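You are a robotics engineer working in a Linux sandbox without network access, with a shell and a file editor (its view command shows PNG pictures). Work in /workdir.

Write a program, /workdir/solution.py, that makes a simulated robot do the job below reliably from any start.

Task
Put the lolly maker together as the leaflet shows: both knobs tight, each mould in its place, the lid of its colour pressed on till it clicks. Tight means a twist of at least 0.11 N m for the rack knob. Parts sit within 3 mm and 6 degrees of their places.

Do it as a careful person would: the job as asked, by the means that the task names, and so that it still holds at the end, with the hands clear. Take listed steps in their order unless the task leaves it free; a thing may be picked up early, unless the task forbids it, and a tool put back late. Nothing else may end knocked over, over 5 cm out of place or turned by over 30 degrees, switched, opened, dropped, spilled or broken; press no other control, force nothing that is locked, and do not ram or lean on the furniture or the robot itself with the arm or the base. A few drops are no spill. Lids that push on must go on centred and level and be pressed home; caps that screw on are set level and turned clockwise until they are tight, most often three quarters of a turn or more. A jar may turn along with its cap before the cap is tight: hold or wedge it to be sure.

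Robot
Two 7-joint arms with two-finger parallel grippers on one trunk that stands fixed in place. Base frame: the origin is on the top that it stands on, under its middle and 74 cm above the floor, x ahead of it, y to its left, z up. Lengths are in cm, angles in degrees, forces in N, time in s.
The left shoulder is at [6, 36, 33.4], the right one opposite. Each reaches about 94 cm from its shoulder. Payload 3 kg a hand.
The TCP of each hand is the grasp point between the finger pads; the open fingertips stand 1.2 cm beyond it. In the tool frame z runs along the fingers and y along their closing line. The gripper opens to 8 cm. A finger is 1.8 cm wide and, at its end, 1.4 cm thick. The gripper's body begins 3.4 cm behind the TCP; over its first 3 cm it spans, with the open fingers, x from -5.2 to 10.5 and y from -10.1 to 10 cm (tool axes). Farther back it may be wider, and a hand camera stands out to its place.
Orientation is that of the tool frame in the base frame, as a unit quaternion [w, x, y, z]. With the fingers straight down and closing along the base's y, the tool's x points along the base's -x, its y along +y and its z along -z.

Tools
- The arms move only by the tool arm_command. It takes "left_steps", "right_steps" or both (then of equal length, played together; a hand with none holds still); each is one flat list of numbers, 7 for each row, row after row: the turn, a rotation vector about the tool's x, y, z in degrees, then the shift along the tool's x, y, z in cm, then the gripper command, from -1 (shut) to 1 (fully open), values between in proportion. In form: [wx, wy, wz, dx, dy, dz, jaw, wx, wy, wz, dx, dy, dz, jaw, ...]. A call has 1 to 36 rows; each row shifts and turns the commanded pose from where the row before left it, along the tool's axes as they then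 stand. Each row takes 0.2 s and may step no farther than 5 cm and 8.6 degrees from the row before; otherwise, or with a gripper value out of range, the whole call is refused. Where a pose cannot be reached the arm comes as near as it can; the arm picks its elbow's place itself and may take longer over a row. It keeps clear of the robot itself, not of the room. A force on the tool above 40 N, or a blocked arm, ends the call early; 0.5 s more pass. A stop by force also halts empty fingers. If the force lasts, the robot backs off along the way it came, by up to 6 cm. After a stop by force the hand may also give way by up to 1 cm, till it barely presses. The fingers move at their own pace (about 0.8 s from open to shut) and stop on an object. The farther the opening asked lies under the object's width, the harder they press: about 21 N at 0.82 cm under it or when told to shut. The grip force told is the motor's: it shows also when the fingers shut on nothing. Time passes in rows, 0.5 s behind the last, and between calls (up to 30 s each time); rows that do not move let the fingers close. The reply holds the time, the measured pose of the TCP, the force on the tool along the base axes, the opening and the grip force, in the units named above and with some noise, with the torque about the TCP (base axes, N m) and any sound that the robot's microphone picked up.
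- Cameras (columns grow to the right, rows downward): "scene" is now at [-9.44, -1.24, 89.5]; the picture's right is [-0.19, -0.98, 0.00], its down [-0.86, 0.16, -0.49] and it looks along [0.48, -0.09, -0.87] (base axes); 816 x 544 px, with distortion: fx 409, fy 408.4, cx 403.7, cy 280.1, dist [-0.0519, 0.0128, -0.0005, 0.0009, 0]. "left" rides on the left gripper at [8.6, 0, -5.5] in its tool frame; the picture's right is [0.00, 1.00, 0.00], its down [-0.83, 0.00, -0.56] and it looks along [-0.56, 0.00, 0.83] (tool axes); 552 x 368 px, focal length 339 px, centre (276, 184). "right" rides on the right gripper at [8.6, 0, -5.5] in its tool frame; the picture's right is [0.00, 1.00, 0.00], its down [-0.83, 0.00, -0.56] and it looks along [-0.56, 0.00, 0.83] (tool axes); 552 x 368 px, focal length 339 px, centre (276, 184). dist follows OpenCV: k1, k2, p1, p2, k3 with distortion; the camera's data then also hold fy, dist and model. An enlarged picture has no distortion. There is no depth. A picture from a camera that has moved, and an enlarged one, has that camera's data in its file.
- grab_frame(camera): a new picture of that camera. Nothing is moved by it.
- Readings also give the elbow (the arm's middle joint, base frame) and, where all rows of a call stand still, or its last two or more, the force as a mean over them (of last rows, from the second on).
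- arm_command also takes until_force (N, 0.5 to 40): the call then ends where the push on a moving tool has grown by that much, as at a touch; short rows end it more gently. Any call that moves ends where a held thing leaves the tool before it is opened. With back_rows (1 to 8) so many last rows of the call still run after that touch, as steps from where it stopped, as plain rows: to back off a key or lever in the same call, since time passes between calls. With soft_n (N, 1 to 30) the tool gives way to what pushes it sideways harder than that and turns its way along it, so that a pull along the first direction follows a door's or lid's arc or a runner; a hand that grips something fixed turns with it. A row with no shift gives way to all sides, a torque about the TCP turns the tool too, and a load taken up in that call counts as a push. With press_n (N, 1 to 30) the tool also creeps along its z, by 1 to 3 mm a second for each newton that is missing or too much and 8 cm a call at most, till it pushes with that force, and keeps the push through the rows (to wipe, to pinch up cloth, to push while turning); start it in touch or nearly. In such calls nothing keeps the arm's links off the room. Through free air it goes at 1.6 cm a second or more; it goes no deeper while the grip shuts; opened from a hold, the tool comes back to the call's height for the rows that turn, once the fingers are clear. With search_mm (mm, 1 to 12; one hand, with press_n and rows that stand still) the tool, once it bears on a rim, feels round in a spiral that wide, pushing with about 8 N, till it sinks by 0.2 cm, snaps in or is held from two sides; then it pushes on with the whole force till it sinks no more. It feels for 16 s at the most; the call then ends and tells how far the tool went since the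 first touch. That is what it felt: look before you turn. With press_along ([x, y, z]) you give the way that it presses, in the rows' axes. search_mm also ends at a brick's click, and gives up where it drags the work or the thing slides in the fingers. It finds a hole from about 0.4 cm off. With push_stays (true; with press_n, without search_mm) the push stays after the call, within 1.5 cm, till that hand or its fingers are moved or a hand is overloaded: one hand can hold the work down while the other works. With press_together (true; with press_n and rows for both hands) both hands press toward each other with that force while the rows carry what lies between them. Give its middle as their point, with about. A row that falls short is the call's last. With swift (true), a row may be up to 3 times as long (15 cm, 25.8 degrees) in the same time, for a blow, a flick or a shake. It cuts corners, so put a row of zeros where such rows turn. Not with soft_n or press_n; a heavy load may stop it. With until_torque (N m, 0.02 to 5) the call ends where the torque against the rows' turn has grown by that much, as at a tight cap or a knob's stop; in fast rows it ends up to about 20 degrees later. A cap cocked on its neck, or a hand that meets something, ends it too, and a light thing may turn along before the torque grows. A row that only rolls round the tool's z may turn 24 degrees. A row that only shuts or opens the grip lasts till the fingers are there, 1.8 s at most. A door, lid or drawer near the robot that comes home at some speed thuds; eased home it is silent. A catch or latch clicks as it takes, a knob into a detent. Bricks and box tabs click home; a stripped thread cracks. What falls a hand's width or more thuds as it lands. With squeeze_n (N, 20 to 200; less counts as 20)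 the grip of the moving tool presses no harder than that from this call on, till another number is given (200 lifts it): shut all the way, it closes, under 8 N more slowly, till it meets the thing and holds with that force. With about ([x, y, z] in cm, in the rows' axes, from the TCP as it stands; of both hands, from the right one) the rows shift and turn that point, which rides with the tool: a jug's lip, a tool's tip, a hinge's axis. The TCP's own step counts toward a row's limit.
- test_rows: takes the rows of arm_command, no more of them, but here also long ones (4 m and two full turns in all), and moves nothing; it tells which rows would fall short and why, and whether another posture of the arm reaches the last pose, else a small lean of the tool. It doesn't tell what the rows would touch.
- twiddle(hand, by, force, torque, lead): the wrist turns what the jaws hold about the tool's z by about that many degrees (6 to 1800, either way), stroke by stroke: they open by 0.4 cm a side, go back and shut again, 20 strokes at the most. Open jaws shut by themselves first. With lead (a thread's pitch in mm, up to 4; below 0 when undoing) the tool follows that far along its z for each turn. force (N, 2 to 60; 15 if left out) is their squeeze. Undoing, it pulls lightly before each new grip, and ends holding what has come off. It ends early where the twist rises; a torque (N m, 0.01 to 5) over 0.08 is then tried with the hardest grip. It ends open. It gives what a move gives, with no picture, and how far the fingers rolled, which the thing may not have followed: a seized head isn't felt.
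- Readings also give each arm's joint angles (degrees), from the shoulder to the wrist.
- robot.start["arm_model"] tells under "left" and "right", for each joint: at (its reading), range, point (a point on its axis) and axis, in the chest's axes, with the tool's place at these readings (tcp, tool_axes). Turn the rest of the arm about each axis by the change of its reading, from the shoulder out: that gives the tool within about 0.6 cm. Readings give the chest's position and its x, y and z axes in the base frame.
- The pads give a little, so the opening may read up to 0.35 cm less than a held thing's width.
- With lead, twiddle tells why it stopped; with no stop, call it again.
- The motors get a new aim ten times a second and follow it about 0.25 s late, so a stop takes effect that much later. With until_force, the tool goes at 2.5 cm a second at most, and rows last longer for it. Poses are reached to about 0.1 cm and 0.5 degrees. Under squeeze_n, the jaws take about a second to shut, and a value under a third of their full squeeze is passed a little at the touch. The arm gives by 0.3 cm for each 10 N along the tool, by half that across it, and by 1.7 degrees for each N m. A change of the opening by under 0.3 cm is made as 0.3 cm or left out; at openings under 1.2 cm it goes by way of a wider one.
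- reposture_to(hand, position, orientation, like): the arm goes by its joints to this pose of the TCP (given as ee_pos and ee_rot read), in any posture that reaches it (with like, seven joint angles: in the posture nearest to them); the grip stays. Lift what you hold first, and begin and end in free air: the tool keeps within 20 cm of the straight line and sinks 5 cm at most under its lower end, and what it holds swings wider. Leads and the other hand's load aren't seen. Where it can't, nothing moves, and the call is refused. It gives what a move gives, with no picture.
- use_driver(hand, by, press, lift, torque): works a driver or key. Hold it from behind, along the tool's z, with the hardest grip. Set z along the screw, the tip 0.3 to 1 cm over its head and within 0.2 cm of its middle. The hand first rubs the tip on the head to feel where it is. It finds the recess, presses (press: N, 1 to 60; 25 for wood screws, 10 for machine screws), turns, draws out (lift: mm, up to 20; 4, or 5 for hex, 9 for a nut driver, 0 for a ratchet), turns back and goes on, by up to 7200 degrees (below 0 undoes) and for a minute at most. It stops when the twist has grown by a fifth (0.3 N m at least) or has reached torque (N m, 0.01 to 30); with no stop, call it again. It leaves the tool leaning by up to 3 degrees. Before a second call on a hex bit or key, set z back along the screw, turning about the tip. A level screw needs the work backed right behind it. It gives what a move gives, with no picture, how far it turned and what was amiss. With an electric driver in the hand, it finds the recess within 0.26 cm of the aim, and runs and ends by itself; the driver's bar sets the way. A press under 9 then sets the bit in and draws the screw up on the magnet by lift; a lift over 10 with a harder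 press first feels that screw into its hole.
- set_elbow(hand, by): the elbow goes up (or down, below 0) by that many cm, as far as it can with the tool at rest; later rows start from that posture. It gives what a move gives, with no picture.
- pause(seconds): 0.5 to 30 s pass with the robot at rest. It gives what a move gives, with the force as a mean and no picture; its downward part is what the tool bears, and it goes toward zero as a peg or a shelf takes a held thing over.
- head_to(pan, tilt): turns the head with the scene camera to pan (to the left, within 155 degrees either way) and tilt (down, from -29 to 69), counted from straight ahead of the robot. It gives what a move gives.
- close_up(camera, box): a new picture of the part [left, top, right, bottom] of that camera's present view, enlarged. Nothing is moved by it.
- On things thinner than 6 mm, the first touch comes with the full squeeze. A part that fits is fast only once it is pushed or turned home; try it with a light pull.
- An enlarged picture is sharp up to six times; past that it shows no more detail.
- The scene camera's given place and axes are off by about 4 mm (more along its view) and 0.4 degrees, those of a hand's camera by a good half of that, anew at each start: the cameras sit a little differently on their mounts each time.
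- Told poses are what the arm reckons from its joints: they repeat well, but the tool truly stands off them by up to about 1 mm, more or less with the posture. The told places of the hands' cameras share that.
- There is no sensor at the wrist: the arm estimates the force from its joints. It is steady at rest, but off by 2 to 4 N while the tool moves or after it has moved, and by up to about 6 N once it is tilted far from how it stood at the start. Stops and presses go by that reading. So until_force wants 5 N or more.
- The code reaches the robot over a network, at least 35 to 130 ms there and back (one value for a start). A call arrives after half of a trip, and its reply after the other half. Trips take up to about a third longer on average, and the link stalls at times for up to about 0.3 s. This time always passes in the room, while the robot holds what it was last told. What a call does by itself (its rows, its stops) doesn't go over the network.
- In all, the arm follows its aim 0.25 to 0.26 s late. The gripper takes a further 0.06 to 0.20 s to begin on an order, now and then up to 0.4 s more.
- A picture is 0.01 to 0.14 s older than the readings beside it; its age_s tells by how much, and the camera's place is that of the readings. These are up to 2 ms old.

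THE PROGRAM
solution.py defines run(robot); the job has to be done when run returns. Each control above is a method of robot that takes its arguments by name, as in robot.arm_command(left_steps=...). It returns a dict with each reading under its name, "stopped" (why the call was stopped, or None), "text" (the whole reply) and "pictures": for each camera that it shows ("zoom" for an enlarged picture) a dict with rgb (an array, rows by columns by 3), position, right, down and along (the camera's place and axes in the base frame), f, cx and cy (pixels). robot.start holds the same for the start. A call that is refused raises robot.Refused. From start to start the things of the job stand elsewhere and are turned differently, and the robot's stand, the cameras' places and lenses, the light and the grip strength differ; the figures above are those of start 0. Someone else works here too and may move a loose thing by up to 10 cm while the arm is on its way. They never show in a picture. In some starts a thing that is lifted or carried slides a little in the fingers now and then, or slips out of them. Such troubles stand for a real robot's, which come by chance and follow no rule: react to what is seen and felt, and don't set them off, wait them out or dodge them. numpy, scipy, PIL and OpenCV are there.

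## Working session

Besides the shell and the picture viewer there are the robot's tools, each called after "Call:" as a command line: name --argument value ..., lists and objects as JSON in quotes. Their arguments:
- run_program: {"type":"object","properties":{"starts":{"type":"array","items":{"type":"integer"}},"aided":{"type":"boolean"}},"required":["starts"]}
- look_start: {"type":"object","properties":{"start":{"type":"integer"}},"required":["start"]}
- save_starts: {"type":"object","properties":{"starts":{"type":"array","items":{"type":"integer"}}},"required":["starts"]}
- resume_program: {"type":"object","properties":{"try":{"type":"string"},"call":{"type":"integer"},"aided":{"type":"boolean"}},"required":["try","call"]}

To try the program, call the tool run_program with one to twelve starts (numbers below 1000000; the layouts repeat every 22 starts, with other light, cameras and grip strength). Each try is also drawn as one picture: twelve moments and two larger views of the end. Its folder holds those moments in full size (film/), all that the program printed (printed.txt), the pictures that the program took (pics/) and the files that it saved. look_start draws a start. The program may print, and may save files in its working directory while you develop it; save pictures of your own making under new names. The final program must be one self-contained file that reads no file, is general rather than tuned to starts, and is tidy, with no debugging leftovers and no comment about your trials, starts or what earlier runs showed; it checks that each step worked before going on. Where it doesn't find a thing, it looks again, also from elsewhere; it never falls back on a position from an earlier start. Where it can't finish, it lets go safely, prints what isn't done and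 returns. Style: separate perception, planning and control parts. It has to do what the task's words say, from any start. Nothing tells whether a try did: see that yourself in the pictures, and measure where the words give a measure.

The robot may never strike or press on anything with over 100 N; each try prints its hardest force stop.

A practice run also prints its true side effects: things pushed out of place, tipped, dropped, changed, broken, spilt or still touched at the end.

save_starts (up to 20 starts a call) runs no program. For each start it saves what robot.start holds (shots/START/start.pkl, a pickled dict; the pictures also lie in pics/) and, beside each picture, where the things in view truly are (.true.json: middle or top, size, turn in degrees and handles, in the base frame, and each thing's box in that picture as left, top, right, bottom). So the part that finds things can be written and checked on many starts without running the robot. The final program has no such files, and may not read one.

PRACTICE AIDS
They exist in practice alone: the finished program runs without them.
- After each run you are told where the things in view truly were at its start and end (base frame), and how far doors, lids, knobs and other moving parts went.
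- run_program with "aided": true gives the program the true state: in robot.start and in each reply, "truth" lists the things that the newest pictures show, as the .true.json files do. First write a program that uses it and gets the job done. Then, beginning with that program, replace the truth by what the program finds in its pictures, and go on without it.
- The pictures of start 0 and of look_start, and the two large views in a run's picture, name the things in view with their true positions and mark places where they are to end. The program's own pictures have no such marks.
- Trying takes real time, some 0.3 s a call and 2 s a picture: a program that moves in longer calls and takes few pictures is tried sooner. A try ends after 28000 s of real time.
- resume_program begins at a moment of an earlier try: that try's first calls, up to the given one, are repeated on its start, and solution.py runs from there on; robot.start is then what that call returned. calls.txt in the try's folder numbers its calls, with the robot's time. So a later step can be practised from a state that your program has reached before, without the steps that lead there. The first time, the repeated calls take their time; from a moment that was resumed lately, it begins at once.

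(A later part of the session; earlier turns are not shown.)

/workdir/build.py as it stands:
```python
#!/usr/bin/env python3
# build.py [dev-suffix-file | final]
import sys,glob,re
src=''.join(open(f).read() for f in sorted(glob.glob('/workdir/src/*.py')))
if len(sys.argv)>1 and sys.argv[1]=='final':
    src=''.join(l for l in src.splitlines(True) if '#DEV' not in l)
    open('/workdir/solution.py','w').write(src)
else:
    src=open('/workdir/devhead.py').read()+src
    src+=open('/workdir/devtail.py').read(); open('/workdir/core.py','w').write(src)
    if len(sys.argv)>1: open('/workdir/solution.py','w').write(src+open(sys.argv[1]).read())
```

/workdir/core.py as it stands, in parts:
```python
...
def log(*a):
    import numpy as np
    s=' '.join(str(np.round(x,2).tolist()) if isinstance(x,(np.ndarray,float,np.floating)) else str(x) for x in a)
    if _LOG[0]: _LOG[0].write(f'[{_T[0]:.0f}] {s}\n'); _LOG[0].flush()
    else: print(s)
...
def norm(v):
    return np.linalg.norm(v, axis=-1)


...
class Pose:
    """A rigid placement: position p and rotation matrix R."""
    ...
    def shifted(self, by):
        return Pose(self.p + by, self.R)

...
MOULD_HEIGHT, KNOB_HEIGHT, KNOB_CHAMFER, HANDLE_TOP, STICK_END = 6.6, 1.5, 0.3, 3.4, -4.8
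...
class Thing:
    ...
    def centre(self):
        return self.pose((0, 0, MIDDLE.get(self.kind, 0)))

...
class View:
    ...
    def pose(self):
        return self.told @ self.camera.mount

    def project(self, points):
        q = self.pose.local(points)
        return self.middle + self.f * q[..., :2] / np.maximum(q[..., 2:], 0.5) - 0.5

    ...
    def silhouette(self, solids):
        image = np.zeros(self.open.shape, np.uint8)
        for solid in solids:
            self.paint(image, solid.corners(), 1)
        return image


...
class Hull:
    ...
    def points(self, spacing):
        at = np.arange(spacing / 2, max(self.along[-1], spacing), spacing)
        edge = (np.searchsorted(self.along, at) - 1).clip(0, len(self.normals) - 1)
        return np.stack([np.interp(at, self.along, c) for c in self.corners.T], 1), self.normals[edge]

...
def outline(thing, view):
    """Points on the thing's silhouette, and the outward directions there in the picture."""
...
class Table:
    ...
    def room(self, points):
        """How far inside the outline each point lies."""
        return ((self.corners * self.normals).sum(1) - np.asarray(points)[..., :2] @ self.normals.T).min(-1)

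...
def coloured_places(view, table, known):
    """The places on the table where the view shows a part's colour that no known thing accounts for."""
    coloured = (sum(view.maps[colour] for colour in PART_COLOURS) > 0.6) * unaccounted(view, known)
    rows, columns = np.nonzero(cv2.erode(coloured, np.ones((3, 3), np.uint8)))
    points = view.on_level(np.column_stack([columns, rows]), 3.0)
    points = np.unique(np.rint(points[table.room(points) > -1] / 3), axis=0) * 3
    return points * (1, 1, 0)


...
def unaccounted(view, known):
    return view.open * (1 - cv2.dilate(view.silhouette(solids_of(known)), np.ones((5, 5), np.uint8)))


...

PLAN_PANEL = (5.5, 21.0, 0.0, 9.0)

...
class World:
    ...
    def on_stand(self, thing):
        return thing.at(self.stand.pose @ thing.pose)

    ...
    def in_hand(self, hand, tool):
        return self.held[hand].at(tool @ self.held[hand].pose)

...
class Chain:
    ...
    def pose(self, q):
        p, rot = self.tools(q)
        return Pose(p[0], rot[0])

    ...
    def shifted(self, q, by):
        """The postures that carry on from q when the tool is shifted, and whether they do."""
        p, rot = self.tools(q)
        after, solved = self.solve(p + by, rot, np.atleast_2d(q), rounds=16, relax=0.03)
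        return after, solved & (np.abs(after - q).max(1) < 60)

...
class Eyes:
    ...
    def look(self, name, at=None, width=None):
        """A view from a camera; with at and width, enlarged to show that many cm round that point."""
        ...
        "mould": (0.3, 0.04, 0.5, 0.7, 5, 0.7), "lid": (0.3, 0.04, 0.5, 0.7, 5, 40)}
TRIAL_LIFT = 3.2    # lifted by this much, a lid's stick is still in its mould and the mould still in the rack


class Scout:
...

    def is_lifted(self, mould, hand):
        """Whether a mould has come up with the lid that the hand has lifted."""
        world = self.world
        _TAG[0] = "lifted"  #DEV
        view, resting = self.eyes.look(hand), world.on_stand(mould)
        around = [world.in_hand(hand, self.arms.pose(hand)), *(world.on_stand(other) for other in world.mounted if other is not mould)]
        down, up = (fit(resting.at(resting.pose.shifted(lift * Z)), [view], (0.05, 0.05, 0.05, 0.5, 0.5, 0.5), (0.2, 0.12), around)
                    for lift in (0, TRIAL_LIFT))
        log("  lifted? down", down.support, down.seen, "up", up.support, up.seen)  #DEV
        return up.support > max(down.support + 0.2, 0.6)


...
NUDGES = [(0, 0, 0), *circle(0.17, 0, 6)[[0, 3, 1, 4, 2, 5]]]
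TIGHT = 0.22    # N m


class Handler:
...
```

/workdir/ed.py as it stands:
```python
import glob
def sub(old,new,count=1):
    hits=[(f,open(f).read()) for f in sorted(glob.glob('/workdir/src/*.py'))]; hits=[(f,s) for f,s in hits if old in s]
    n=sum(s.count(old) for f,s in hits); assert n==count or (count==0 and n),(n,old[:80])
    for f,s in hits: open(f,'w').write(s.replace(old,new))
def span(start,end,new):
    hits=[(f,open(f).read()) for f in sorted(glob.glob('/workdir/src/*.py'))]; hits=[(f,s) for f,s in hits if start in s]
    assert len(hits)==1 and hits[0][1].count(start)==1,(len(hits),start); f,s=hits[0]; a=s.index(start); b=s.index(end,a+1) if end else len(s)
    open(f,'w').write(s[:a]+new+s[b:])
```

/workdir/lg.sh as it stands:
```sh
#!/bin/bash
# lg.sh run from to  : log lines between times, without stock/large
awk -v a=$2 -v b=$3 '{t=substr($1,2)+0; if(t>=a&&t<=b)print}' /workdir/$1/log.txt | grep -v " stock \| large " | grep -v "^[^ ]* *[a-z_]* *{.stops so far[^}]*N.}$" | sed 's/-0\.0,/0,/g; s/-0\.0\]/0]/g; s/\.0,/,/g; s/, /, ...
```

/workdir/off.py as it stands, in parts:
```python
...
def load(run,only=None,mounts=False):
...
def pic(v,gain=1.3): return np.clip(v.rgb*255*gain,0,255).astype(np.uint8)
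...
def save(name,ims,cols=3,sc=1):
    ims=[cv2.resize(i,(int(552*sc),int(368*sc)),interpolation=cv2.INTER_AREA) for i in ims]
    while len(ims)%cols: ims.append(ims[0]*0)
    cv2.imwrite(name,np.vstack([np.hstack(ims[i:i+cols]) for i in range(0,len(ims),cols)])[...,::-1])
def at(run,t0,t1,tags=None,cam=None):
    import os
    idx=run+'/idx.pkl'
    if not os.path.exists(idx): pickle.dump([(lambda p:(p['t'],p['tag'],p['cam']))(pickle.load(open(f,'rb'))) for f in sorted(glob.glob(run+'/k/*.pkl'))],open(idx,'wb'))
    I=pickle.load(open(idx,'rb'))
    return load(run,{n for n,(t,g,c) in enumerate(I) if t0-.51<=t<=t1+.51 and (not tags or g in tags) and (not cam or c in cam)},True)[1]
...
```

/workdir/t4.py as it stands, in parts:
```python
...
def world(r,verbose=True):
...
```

View /workdir/runs/026_start79/film.png

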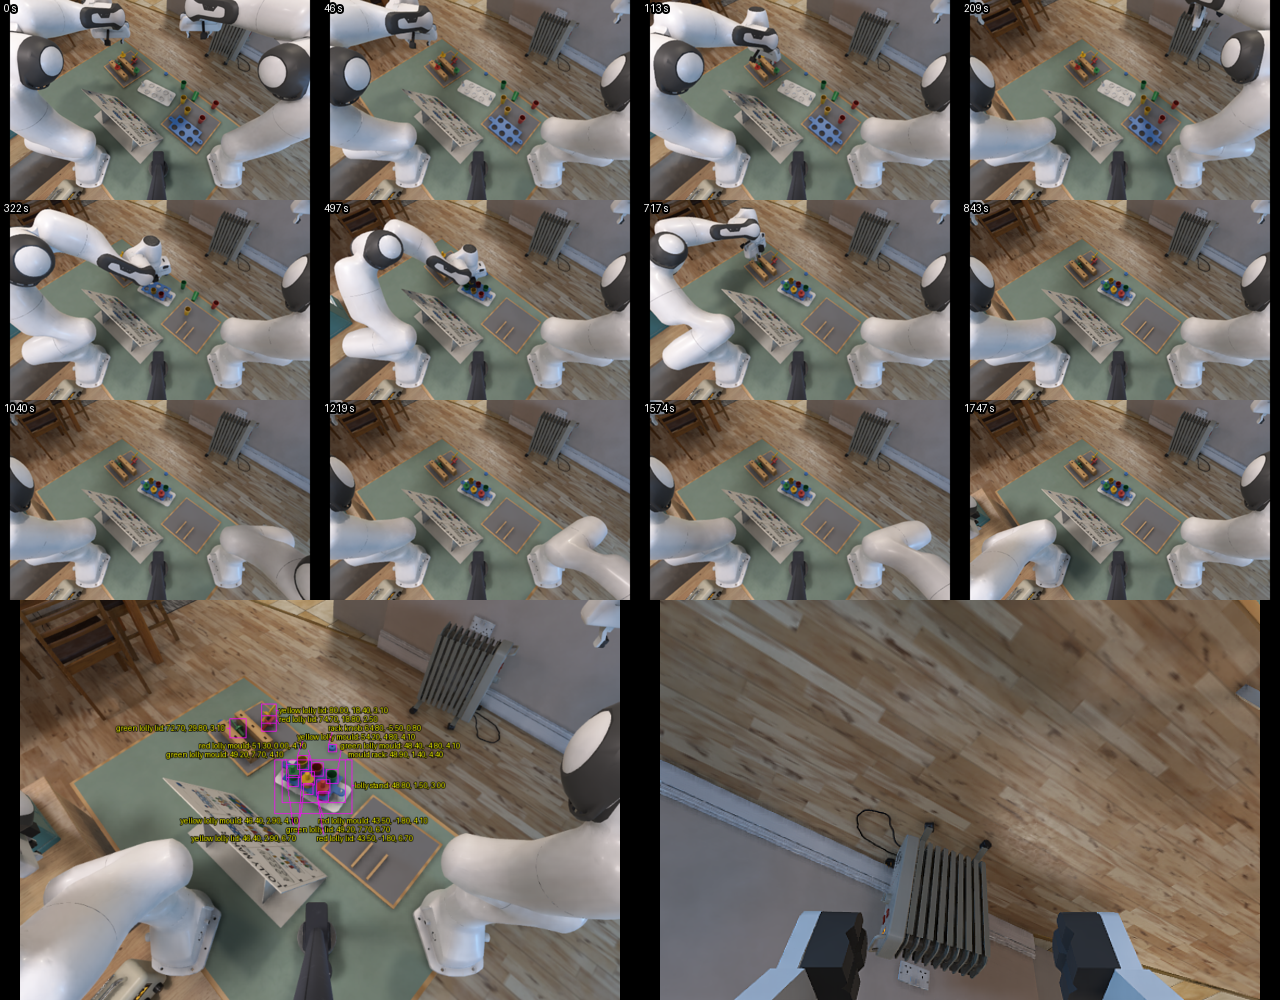

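```bash
cd /workdir && python - <<'E'
from off import *
V=at('runs/026_start79',638,1750,('survey',),('left',))
V=[v for v in V if v.pose.p[1]-v.pose.p[0]>15]
print([(round(v.t),v.pose.p.round().tolist()) for v in V[:40]])
S=[V[-1],V[-2]]+V[:4]
ims=[pic(v) for v in S]
ims+= [cv2.imread('runs/026_start79/film/11_1747s.png')[...,::-1], pic(load('runs/026_start79',[0])[1][0]), pic(load('runs/026_start81',[0])[1][0])]
save('/tmp/a.png',ims,3,1)
E
```

```text
[(738, [40.0, 64.0, 35.0]), (743, [49.0, 84.0, 35.0]), (746, [50.0, 74.0, 35.0]), (749, [35.0, 89.0, 35.0]), (794, [14.0, 50.0, 28.0]), (796, [14.0, 50.0, 28.0]), (933, [40.0, 64.0, 35.0]), (937, [49.0, 84.0, 35.0]), (940, [50.0, 74.0, 35.0]), (944, [35.0, 89.0, 35.0]), (989, [14.0, 50.0, 28.0]), (991, [14.0, 50.0, 28.0]), (1138, [40.0, 64.0, 35.0]), (1143, [49.0, 84.0, 35.0]), (1146, [50.0, 74.0, 35.0]), (1150, [35.0, 89.0, 35.0]), (1316, [40.0, 64.0, 35.0]), (1320, [49.0, 84.0, 35.0]), (1324, [50.0, 74.0, 35.0]), (1327, [35.0, 89.0, 35.0]), (1509, [40.0, 64.0, 35.0]), (1513, [49.0, 84.0, 35.0]), (1516, [50.0, 74.0, 35.0]), (1518, [35.0, 89.0, 35.0]), (1684, [40.0, 64.0, 35.0]), (1689, [49.0, 84.0, 35.0]), (1692, [50.0, 74.0, 35.0]), (1694, [35.0, 89.0, 35.0]), (1740, [14.0, 53.0, 27.0]), (1744, [12.0, 72.0, 22.0])]
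```

View /tmp/a.png

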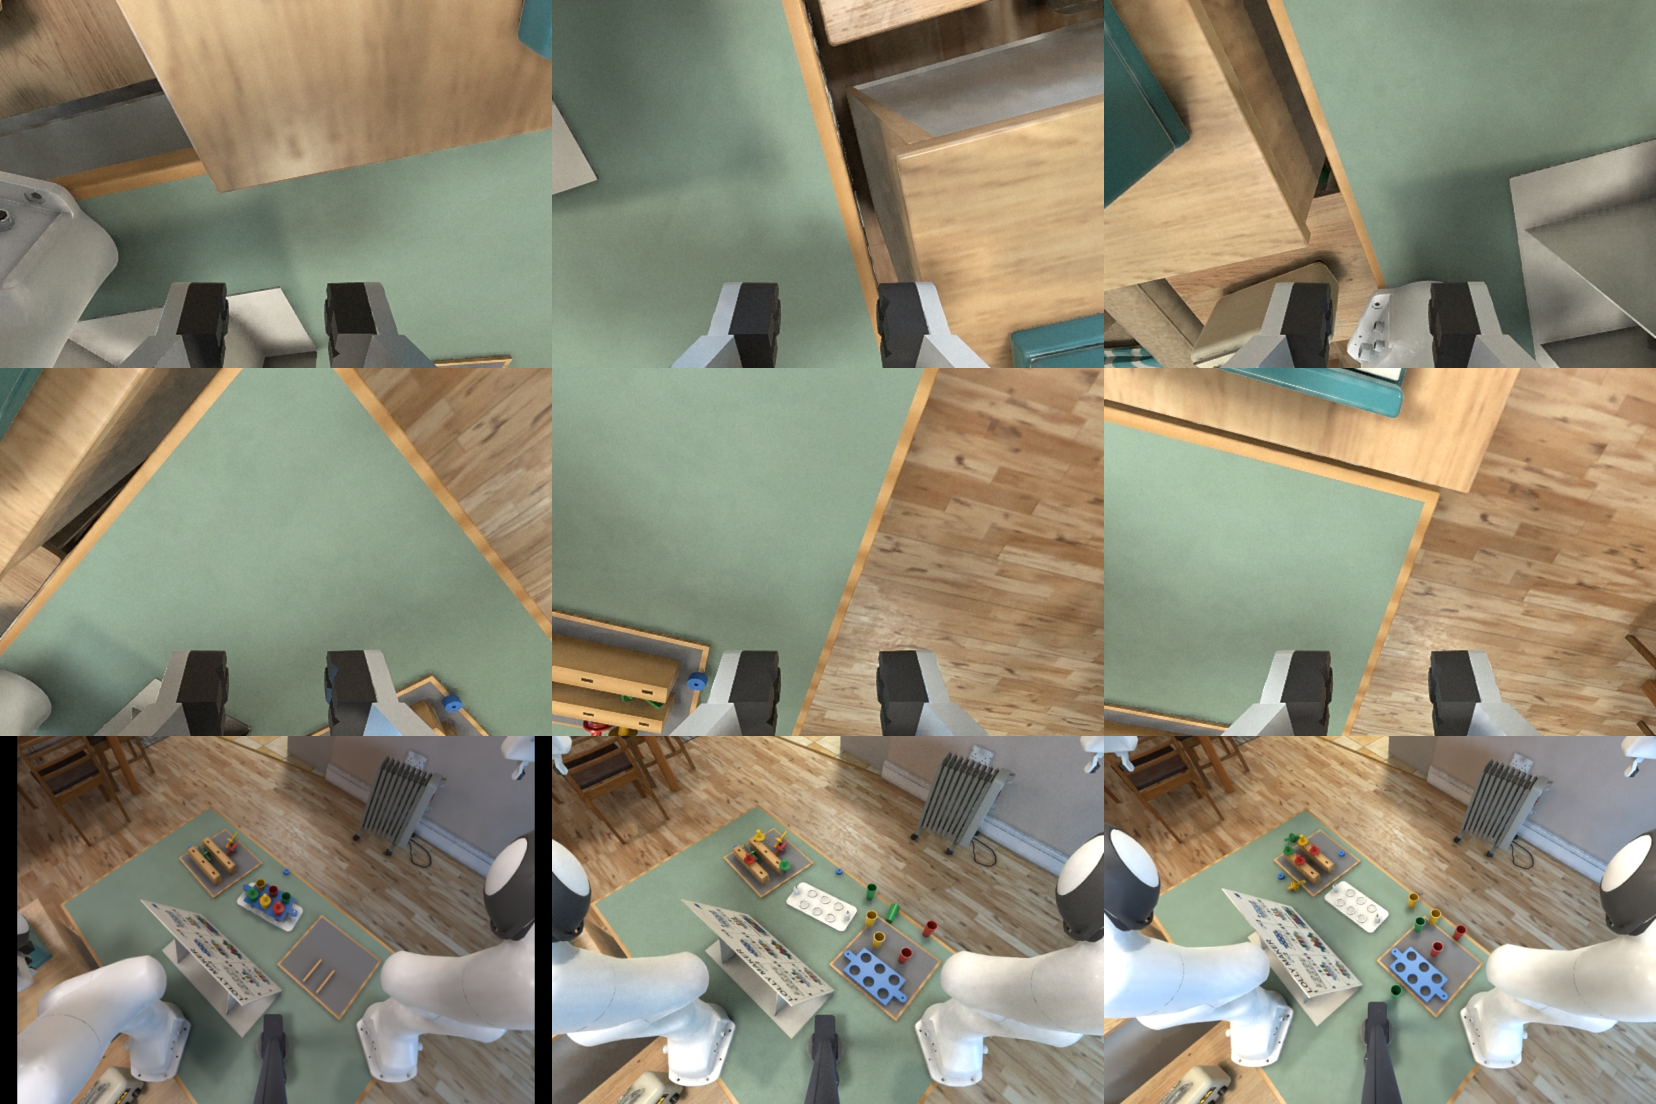

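```bash
cd /workdir && grep -c "posture differs\|refused" runs/026_start*/log.txt | tr '\n' ' '; python - <<'E'
from off import *
ims=[]
for r,ts in ((74,(593,645,906)),(76,(797,1023)),(79,(551,)),(78,(633,814)),(81,(577,))):
    for t in ts:
        v=at(f'runs/026_start{r}',t-1,t+1,('lifted',))[0]; w=v.world
        lid=w.inhand[0]; m=min((w.on_stand(m) for m in w.mounted if m.kind=='mould'),key=lambda m:norm(m.centre[:2]-lid.centre[:2]))
        a=pic(v,1.4)
        for th,col in ((m,(255,255,255)),(m.at(m.pose.shifted(3.2*Z)),(0,255,255))):
            P,n=outline(th,v)
            for u,vv in v.project(P):
                if 0<=u<551 and 0<=vv<367: a[int(round(vv)),int(round(u))]=col
        ims.append(a[90:330,96:456])
save('/tmp/a.png',ims,3,1)
E
```

```text
runs/026_start72/log.txt:0 runs/026_start74/log.txt:2 runs/026_start75/log.txt:0 runs/026_start76/log.txt:18 runs/026_start78/log.txt:1 runs/026_start79/log.txt:65 runs/026_start81/log.txt:0 
```

View /tmp/a.png

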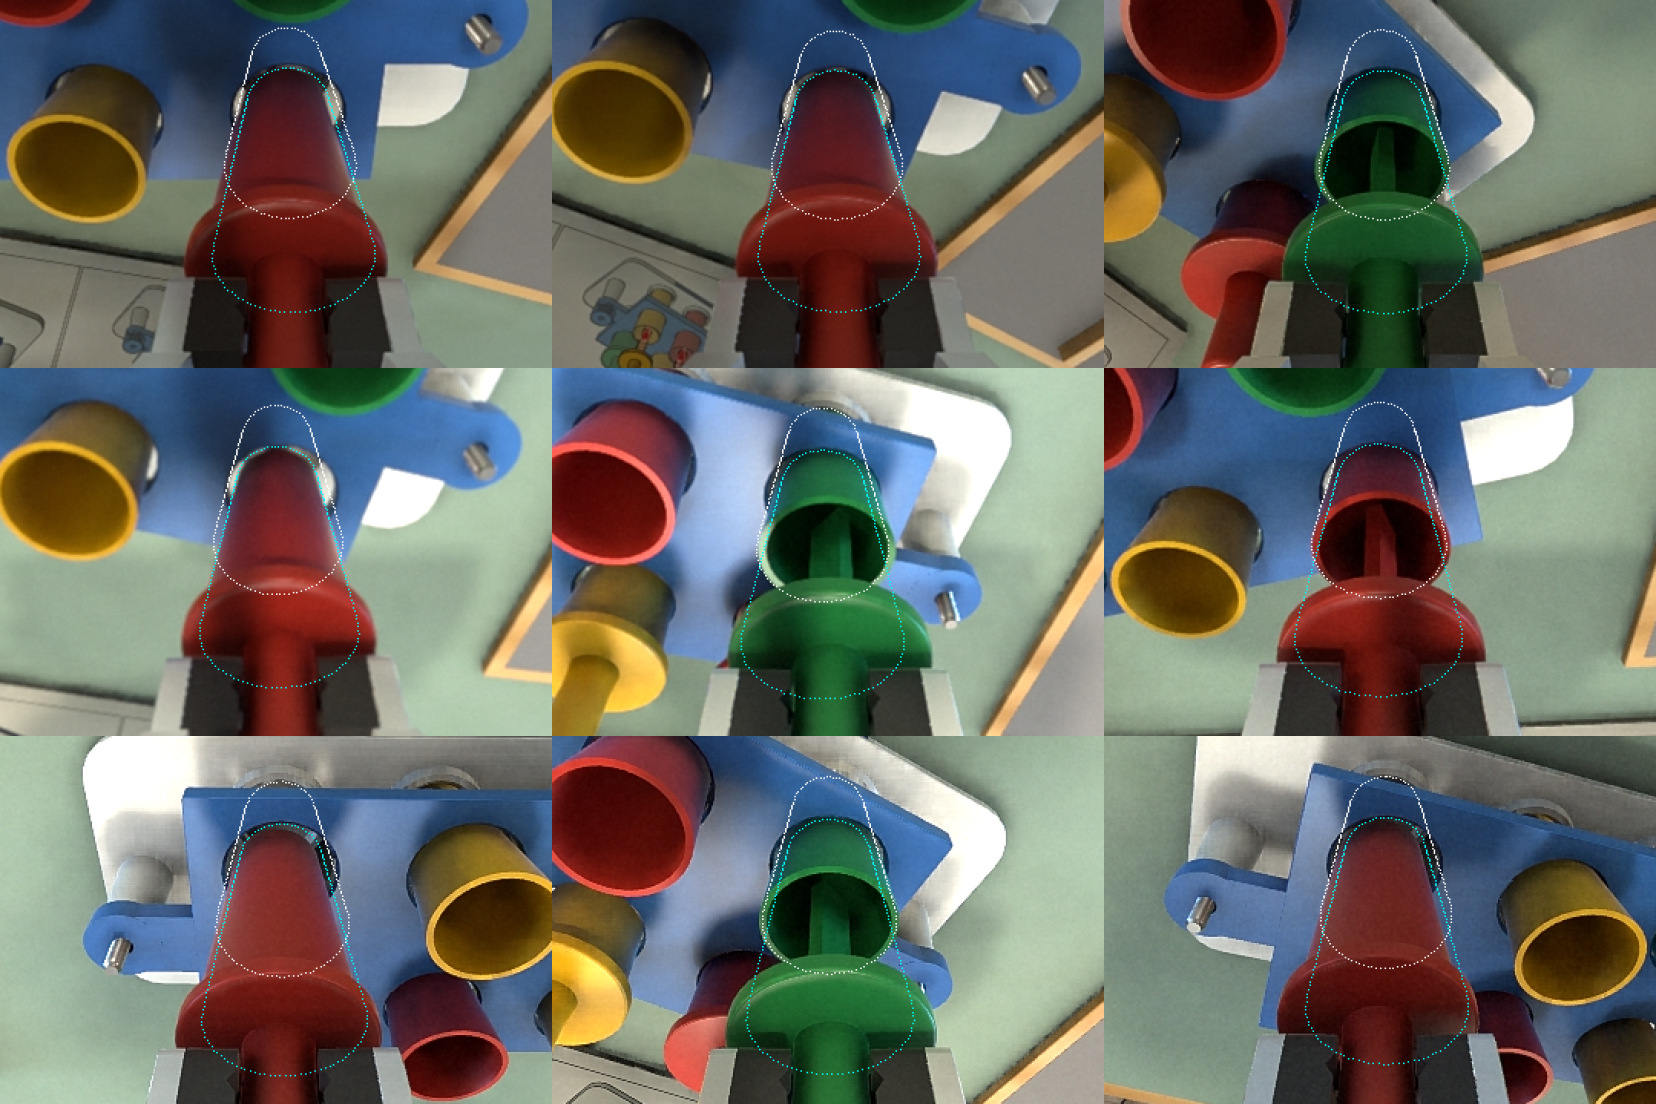

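```bash
cd /workdir && python - <<'E'
from ed import *
span('''    def is_lifted(self, mould, hand):''',None,'''    def is_lifted(self, mould, hand):
        """Whether a mould has come up with the lid that the hand has lifted."""
        _TAG[0] = "lifted"  #DEV
        return fills_gap(self.world.on_stand(mould), self.world.in_hand(hand, self.arms.pose(hand)), self.eyes.look(hand))
''')
sub('''PLAN_PANEL = (5.5''','''def fills_gap(mould, lid, view):
    """Whether the notch between a lifted lid and its mould's place is filled by the mould."""
    hanging = mould.at(lid.pose @ Pose((0, 0, -MOULD_HEIGHT)))
    notch = cv2.erode(view.silhouette(hanging.solids), np.ones((5, 5), np.uint8)) * unaccounted(view, [mould, lid]) > 0
    log("  lifted?", notch.sum(), view.maps[mould.colour][notch].mean())  #DEV
    return bool(notch.sum() > 10 and view.maps[mould.colour][notch].mean() > 0.75)


PLAN_PANEL = (5.5''')
sub('''TRIAL_LIFT = 3.2    # lifted by this much, a lid's stick is still in its mould and the mould still in the rack
''','')
sub('''TIGHT = 0.22    # N m
''','''TIGHT = 0.22    # N m
TRIAL_LIFT = 3.4    # lifted by this much, a lid's stick is still in its mould and the mould still in the rack
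''')
sub('''    points = np.unique(np.rint(points[table.room(points) > -1] / 3), axis=0) * 3''','''    points = np.unique(np.rint(points[(table.room(points) > -1) & (points[:, 0] > 0)] / 3), axis=0) * 3''')
E
./build.py; python - <<'E'
from off import *
for r in (74,76,78,79,81):
    for v in at(f'runs/026_start{r}',400,1200,('lifted',)):
        w=v.world; lid=w.inhand[0]; m=min((w.on_stand(m) for m in w.mounted if m.kind=='mould'),key=lambda m:norm(m.centre[:2]-lid.centre[:2]))
        print(r,round(v.t),lid.colour,end=' '); fills_gap(m,lid,v)
E
./lg.sh runs/026_start76 225 520 180 | grep -v "stand \[" | head -64
```

```text
74 593 red   lifted? 12 1.0
74 645 red   lifted? 2 0.8399999737739563
74 695 red   lifted? 1 0.6100000143051147
74 906 green   lifted? 19 0.03999999910593033
76 797 red   lifted? 7 0.3100000023841858
76 847 red   lifted? 29 0.8500000238418579
76 1023 green   lifted? 40 0.0
78 633 red   lifted? 61 0.949999988079071
78 814 green   lifted? 87 0.0
78 978 yellow   lifted? 38 0.0
79 551 red   lifted? 77 0.0
81 577 red   lifted? 12 1.0
81 747 green   lifted? 52 0.0
[232] pick rack [20.18,-16.46,1.72] tilt 0.0 left place 0 2.68 4.2 cost 4.57 [6.67,29.21,65.46,134.14,-42.45,41.13,-115.94]
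[238] confirm rack [20.18,-16.46,1.72] shift 0.04 sup 0.98 0.75 share 0.35
[238] joint [20.18,-16.43,1.76] tilt 0.0 sup 0.94
[243] advance left short [-0.04,-0.02,-0.01] force [-0.1,-0.6,1.0]
[244] closed left gap 2.66 for 2.68 force [0,0.4,1.4]
[246] held [-0.03,-0.02,-0.02] [-0.49,0.38,-0.16] sup 0.98 0.28 1 gap 2.66
[246] STEP the rack
[246] place left [47.13,6.47,4.92] tilt 0.62 4.18 cost 1.12 [-26.08,23.3,60.21,134.25,-34,39.08,-165.84]
[251] held [-0.01,-0.01,-0.03] [-0.1,0.08,-0.2] sup 0.9 0.27 1 gap 2.66
[257] advance left short [0.01,0.07,0.03] force [-0.8,-0.1,0.1]
[257] held [0.01,0,0.02] [-0.04,0.02,0.02] sup 0.94 0.28 1 gap 2.66
[264] STOP row 13 (left hand): force 
[264] sunk [-0.01,0.05,-0.01] force [-0.9,1.1,1.4]
[268] seated rack [-0.01,0.05,-0.06] tilt 0.17 sup 0.97 0.75
[268] STEP the red mould at the back left
[268] pick red mould [29.68,-19.23,4.11] tilt 0.0 left place 0 3.35 5.35 cost 3.95 [15.97,39.54,54.35,113.62,-42.85,49.54,-171.13]
[276] confirm red mould [29.68,-19.23,4.11] shift 0.07 sup 0.92 1.0 share 0.84
[276] joint [29.75,-19.22,4.11] tilt 0.0 sup 0.91
[280] advance left short [-0.02,0.03,-0.06] force [-1,-0.6,0.6]
[281] closed left gap 3.36 for 3.35 force [-0.7,0,0.5]
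[283] held [-0.03,0.02,0.09] [-0.15,-1.5,-0.01] sup 1.0 0.49 1 gap 3.36
[283] STEP the red mould at the back left
[283] place left [41.06,0.74,6.34] tilt 1.51 4.75 cost 1.16 [-36.75,29.27,81.44,135.76,-41.85,46.12,-161.13]
[289] held [-0.09,-0.01,0.19] [-0.42,-1.17,-0.02] sup 1.0 0.52 1 gap 3.36
[297] advance left short [-0.05,0,0.03] force [-0.1,0.5,0.4]
[297] held [-0.19,0,0.31] [-0.02,-0.75,0] sup 0.83 0.53 1 gap 3.36
[305] sunk [0.05,0.01,-0.16] force [-2.2,0.5,-0.3]
[309] seated red mould [-0.02,0,0.8] tilt 0.5 sup 0.56 0.61
[309] TROUBLE the red mould sits too high 
[332] mounted 1 loose 14
[332] STEP the red mould at the back left
[332] pick red mould [41.07,0.64,4.34] tilt 10.58 right place 0 3.35 5.35 cost 3.93 [2.38,18.36,45.56,133.12,-37.6,40.93,-56.07]
[344] confirm red mould [41.07,0.64,4.34] shift 0.25 sup 0.71 0.57 share 0.65
[344] joint [41,0.64,4.41] tilt 11.0 sup 0.76
[350] advance right short [0.01,0,0.01] force [3.2,0.6,-1.3]
[352] closed right gap 3.39 for 3.35 force [3.2,0.5,-1.1]
[354] held [-0.06,0.02,0.02] [0.33,-1.82,0.01] sup 0.8 0.49 1 gap 3.39
[354] STEP the red mould at the back left
[354] place right [41.1,0.64,6.27] tilt 1.85 4.75 cost 1.16 [-18.29,14.43,64.53,134.42,-22.71,41.6,-81.32]
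[356] held [0.07,0.01,0.08] [0.3,-2.31,0.02] sup 1.0 0.5 1 gap 3.36
[362] advance right short [-0.04,-0.01,-0.06] force [-0.1,-1,-0.4]
[362] held [-0.32,0.01,0.62] [0.21,-2.19,0.03] sup 0.69 0.54 5 gap 3.36
[368] STOP row 7 (right hand): force 
[368] sunk [0,0.02,2.97] force [-0.3,-0.8,0.3]
[369] STOP row 2 (right hand): force 
[369] sunk [-0.05,-0.02,2.93] force [0.3,1.9,-2.2]
[374] STOP row 2 (right hand): force 
[374] sunk [-0.03,-0.01,3.07] force [1.1,0.8,0.3]
[376] STOP row 3 (right hand): force 
[376] sunk [0.04,-0.01,3.02] force [-0.9,0.4,-1.0]
[383] sunk [-0.01,0.01,-0.09] force [0.6,0.3,-0.1]
[387] seated red mould [0,0.01,-0.14] tilt 0.14 sup 0.41 0.54
[387] STEP the yellow mould at the back middle
[387] pick yellow mould [47.23,-13.43,3.3] tilt 0.0 right place 0 3.35 5.35 cost 3.27 [-21.64,11.1,48.41,142.9,-16.38,30.71,-96.46]
[392] confirm yellow mould [47.23,-13.43,3.3] shift 0.12 sup 1.0 1.0 share 0.85
[392] joint [47.18,-13.41,3.31] tilt 0.0 sup 0.98
[396] advance right short [0.04,-0.03,0.03] force [1.1,-0.2,0.8]
[397] closed right gap 3.44 for 3.35 force [0.8,-0.9,-0.5]
[400] held [0.09,0.01,-0.23] [0.31,-1.18,0.01] sup 1.0 0.49 1 gap 3.44
[400] STEP the yellow mould at the back middle
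[400] set down right [10.78,1.48,5.22]
[402] reposture refused [-34.1,-19.7,61,137.3,21.7,54.4,-124.4] [-56.63,7.01,93.27,140.06,-1.99,60.73,-105.7] reposture_to was refused: it found no way there; nothing moved
[404] posture differs [-56.63,7.01,93.27,140.06,-1.99,60.73,-105.7] [-36.7,-2.2,73.4,140.2,7.8,60.8,-113.6]
[404] reposture refused [-36.7,-2.2,73.4,140.2,7.8,60.8,-113.6] [-79.16,33.72,125.55,142.82,-25.68,67.06,-87.01] reposture_to was refused: it found no way there; nothing moved
```

```bash
cd /workdir && ls && wc -l src/*
```

```text
_e.py
_m.py
_t.py
build.py
colstat.py
core.py
d0.py
d1.py
d2.py
d3.py
d4.py
d5.py
d6.py
devhead.py
devtail.py
e1.py
e2.py
ed.py
elib.py
lay
lg.sh
lib0.py
m1.py
margins.py
meas.py
mk
mock.py
mont.py
mt.py
o1.txt
o2.txt
off.py
pics
runs
shape.py
shots
solution.py
src
src_ctx5
start0
t1.py
t10.py
t11.py
t12.py
t13.py
t14.py
t15.py
t2.py
t3.py
t4.py
t5.py
t6.py
t7.py
t8.py
t9.py
v
   218 src/00_base.py
    65 src/05_things.py
   299 src/10_views.py
   346 src/12_search.py
    36 src/15_world.py
   254 src/20_kin.py
   265 src/25_grips.py
   103 src/30_control.py
    53 src/32_motion.py
    41 src/35_eyes.py
   287 src/40_scout.py
   306 src/45_handler.py
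   181 src/50_job.py
  2454 total
```

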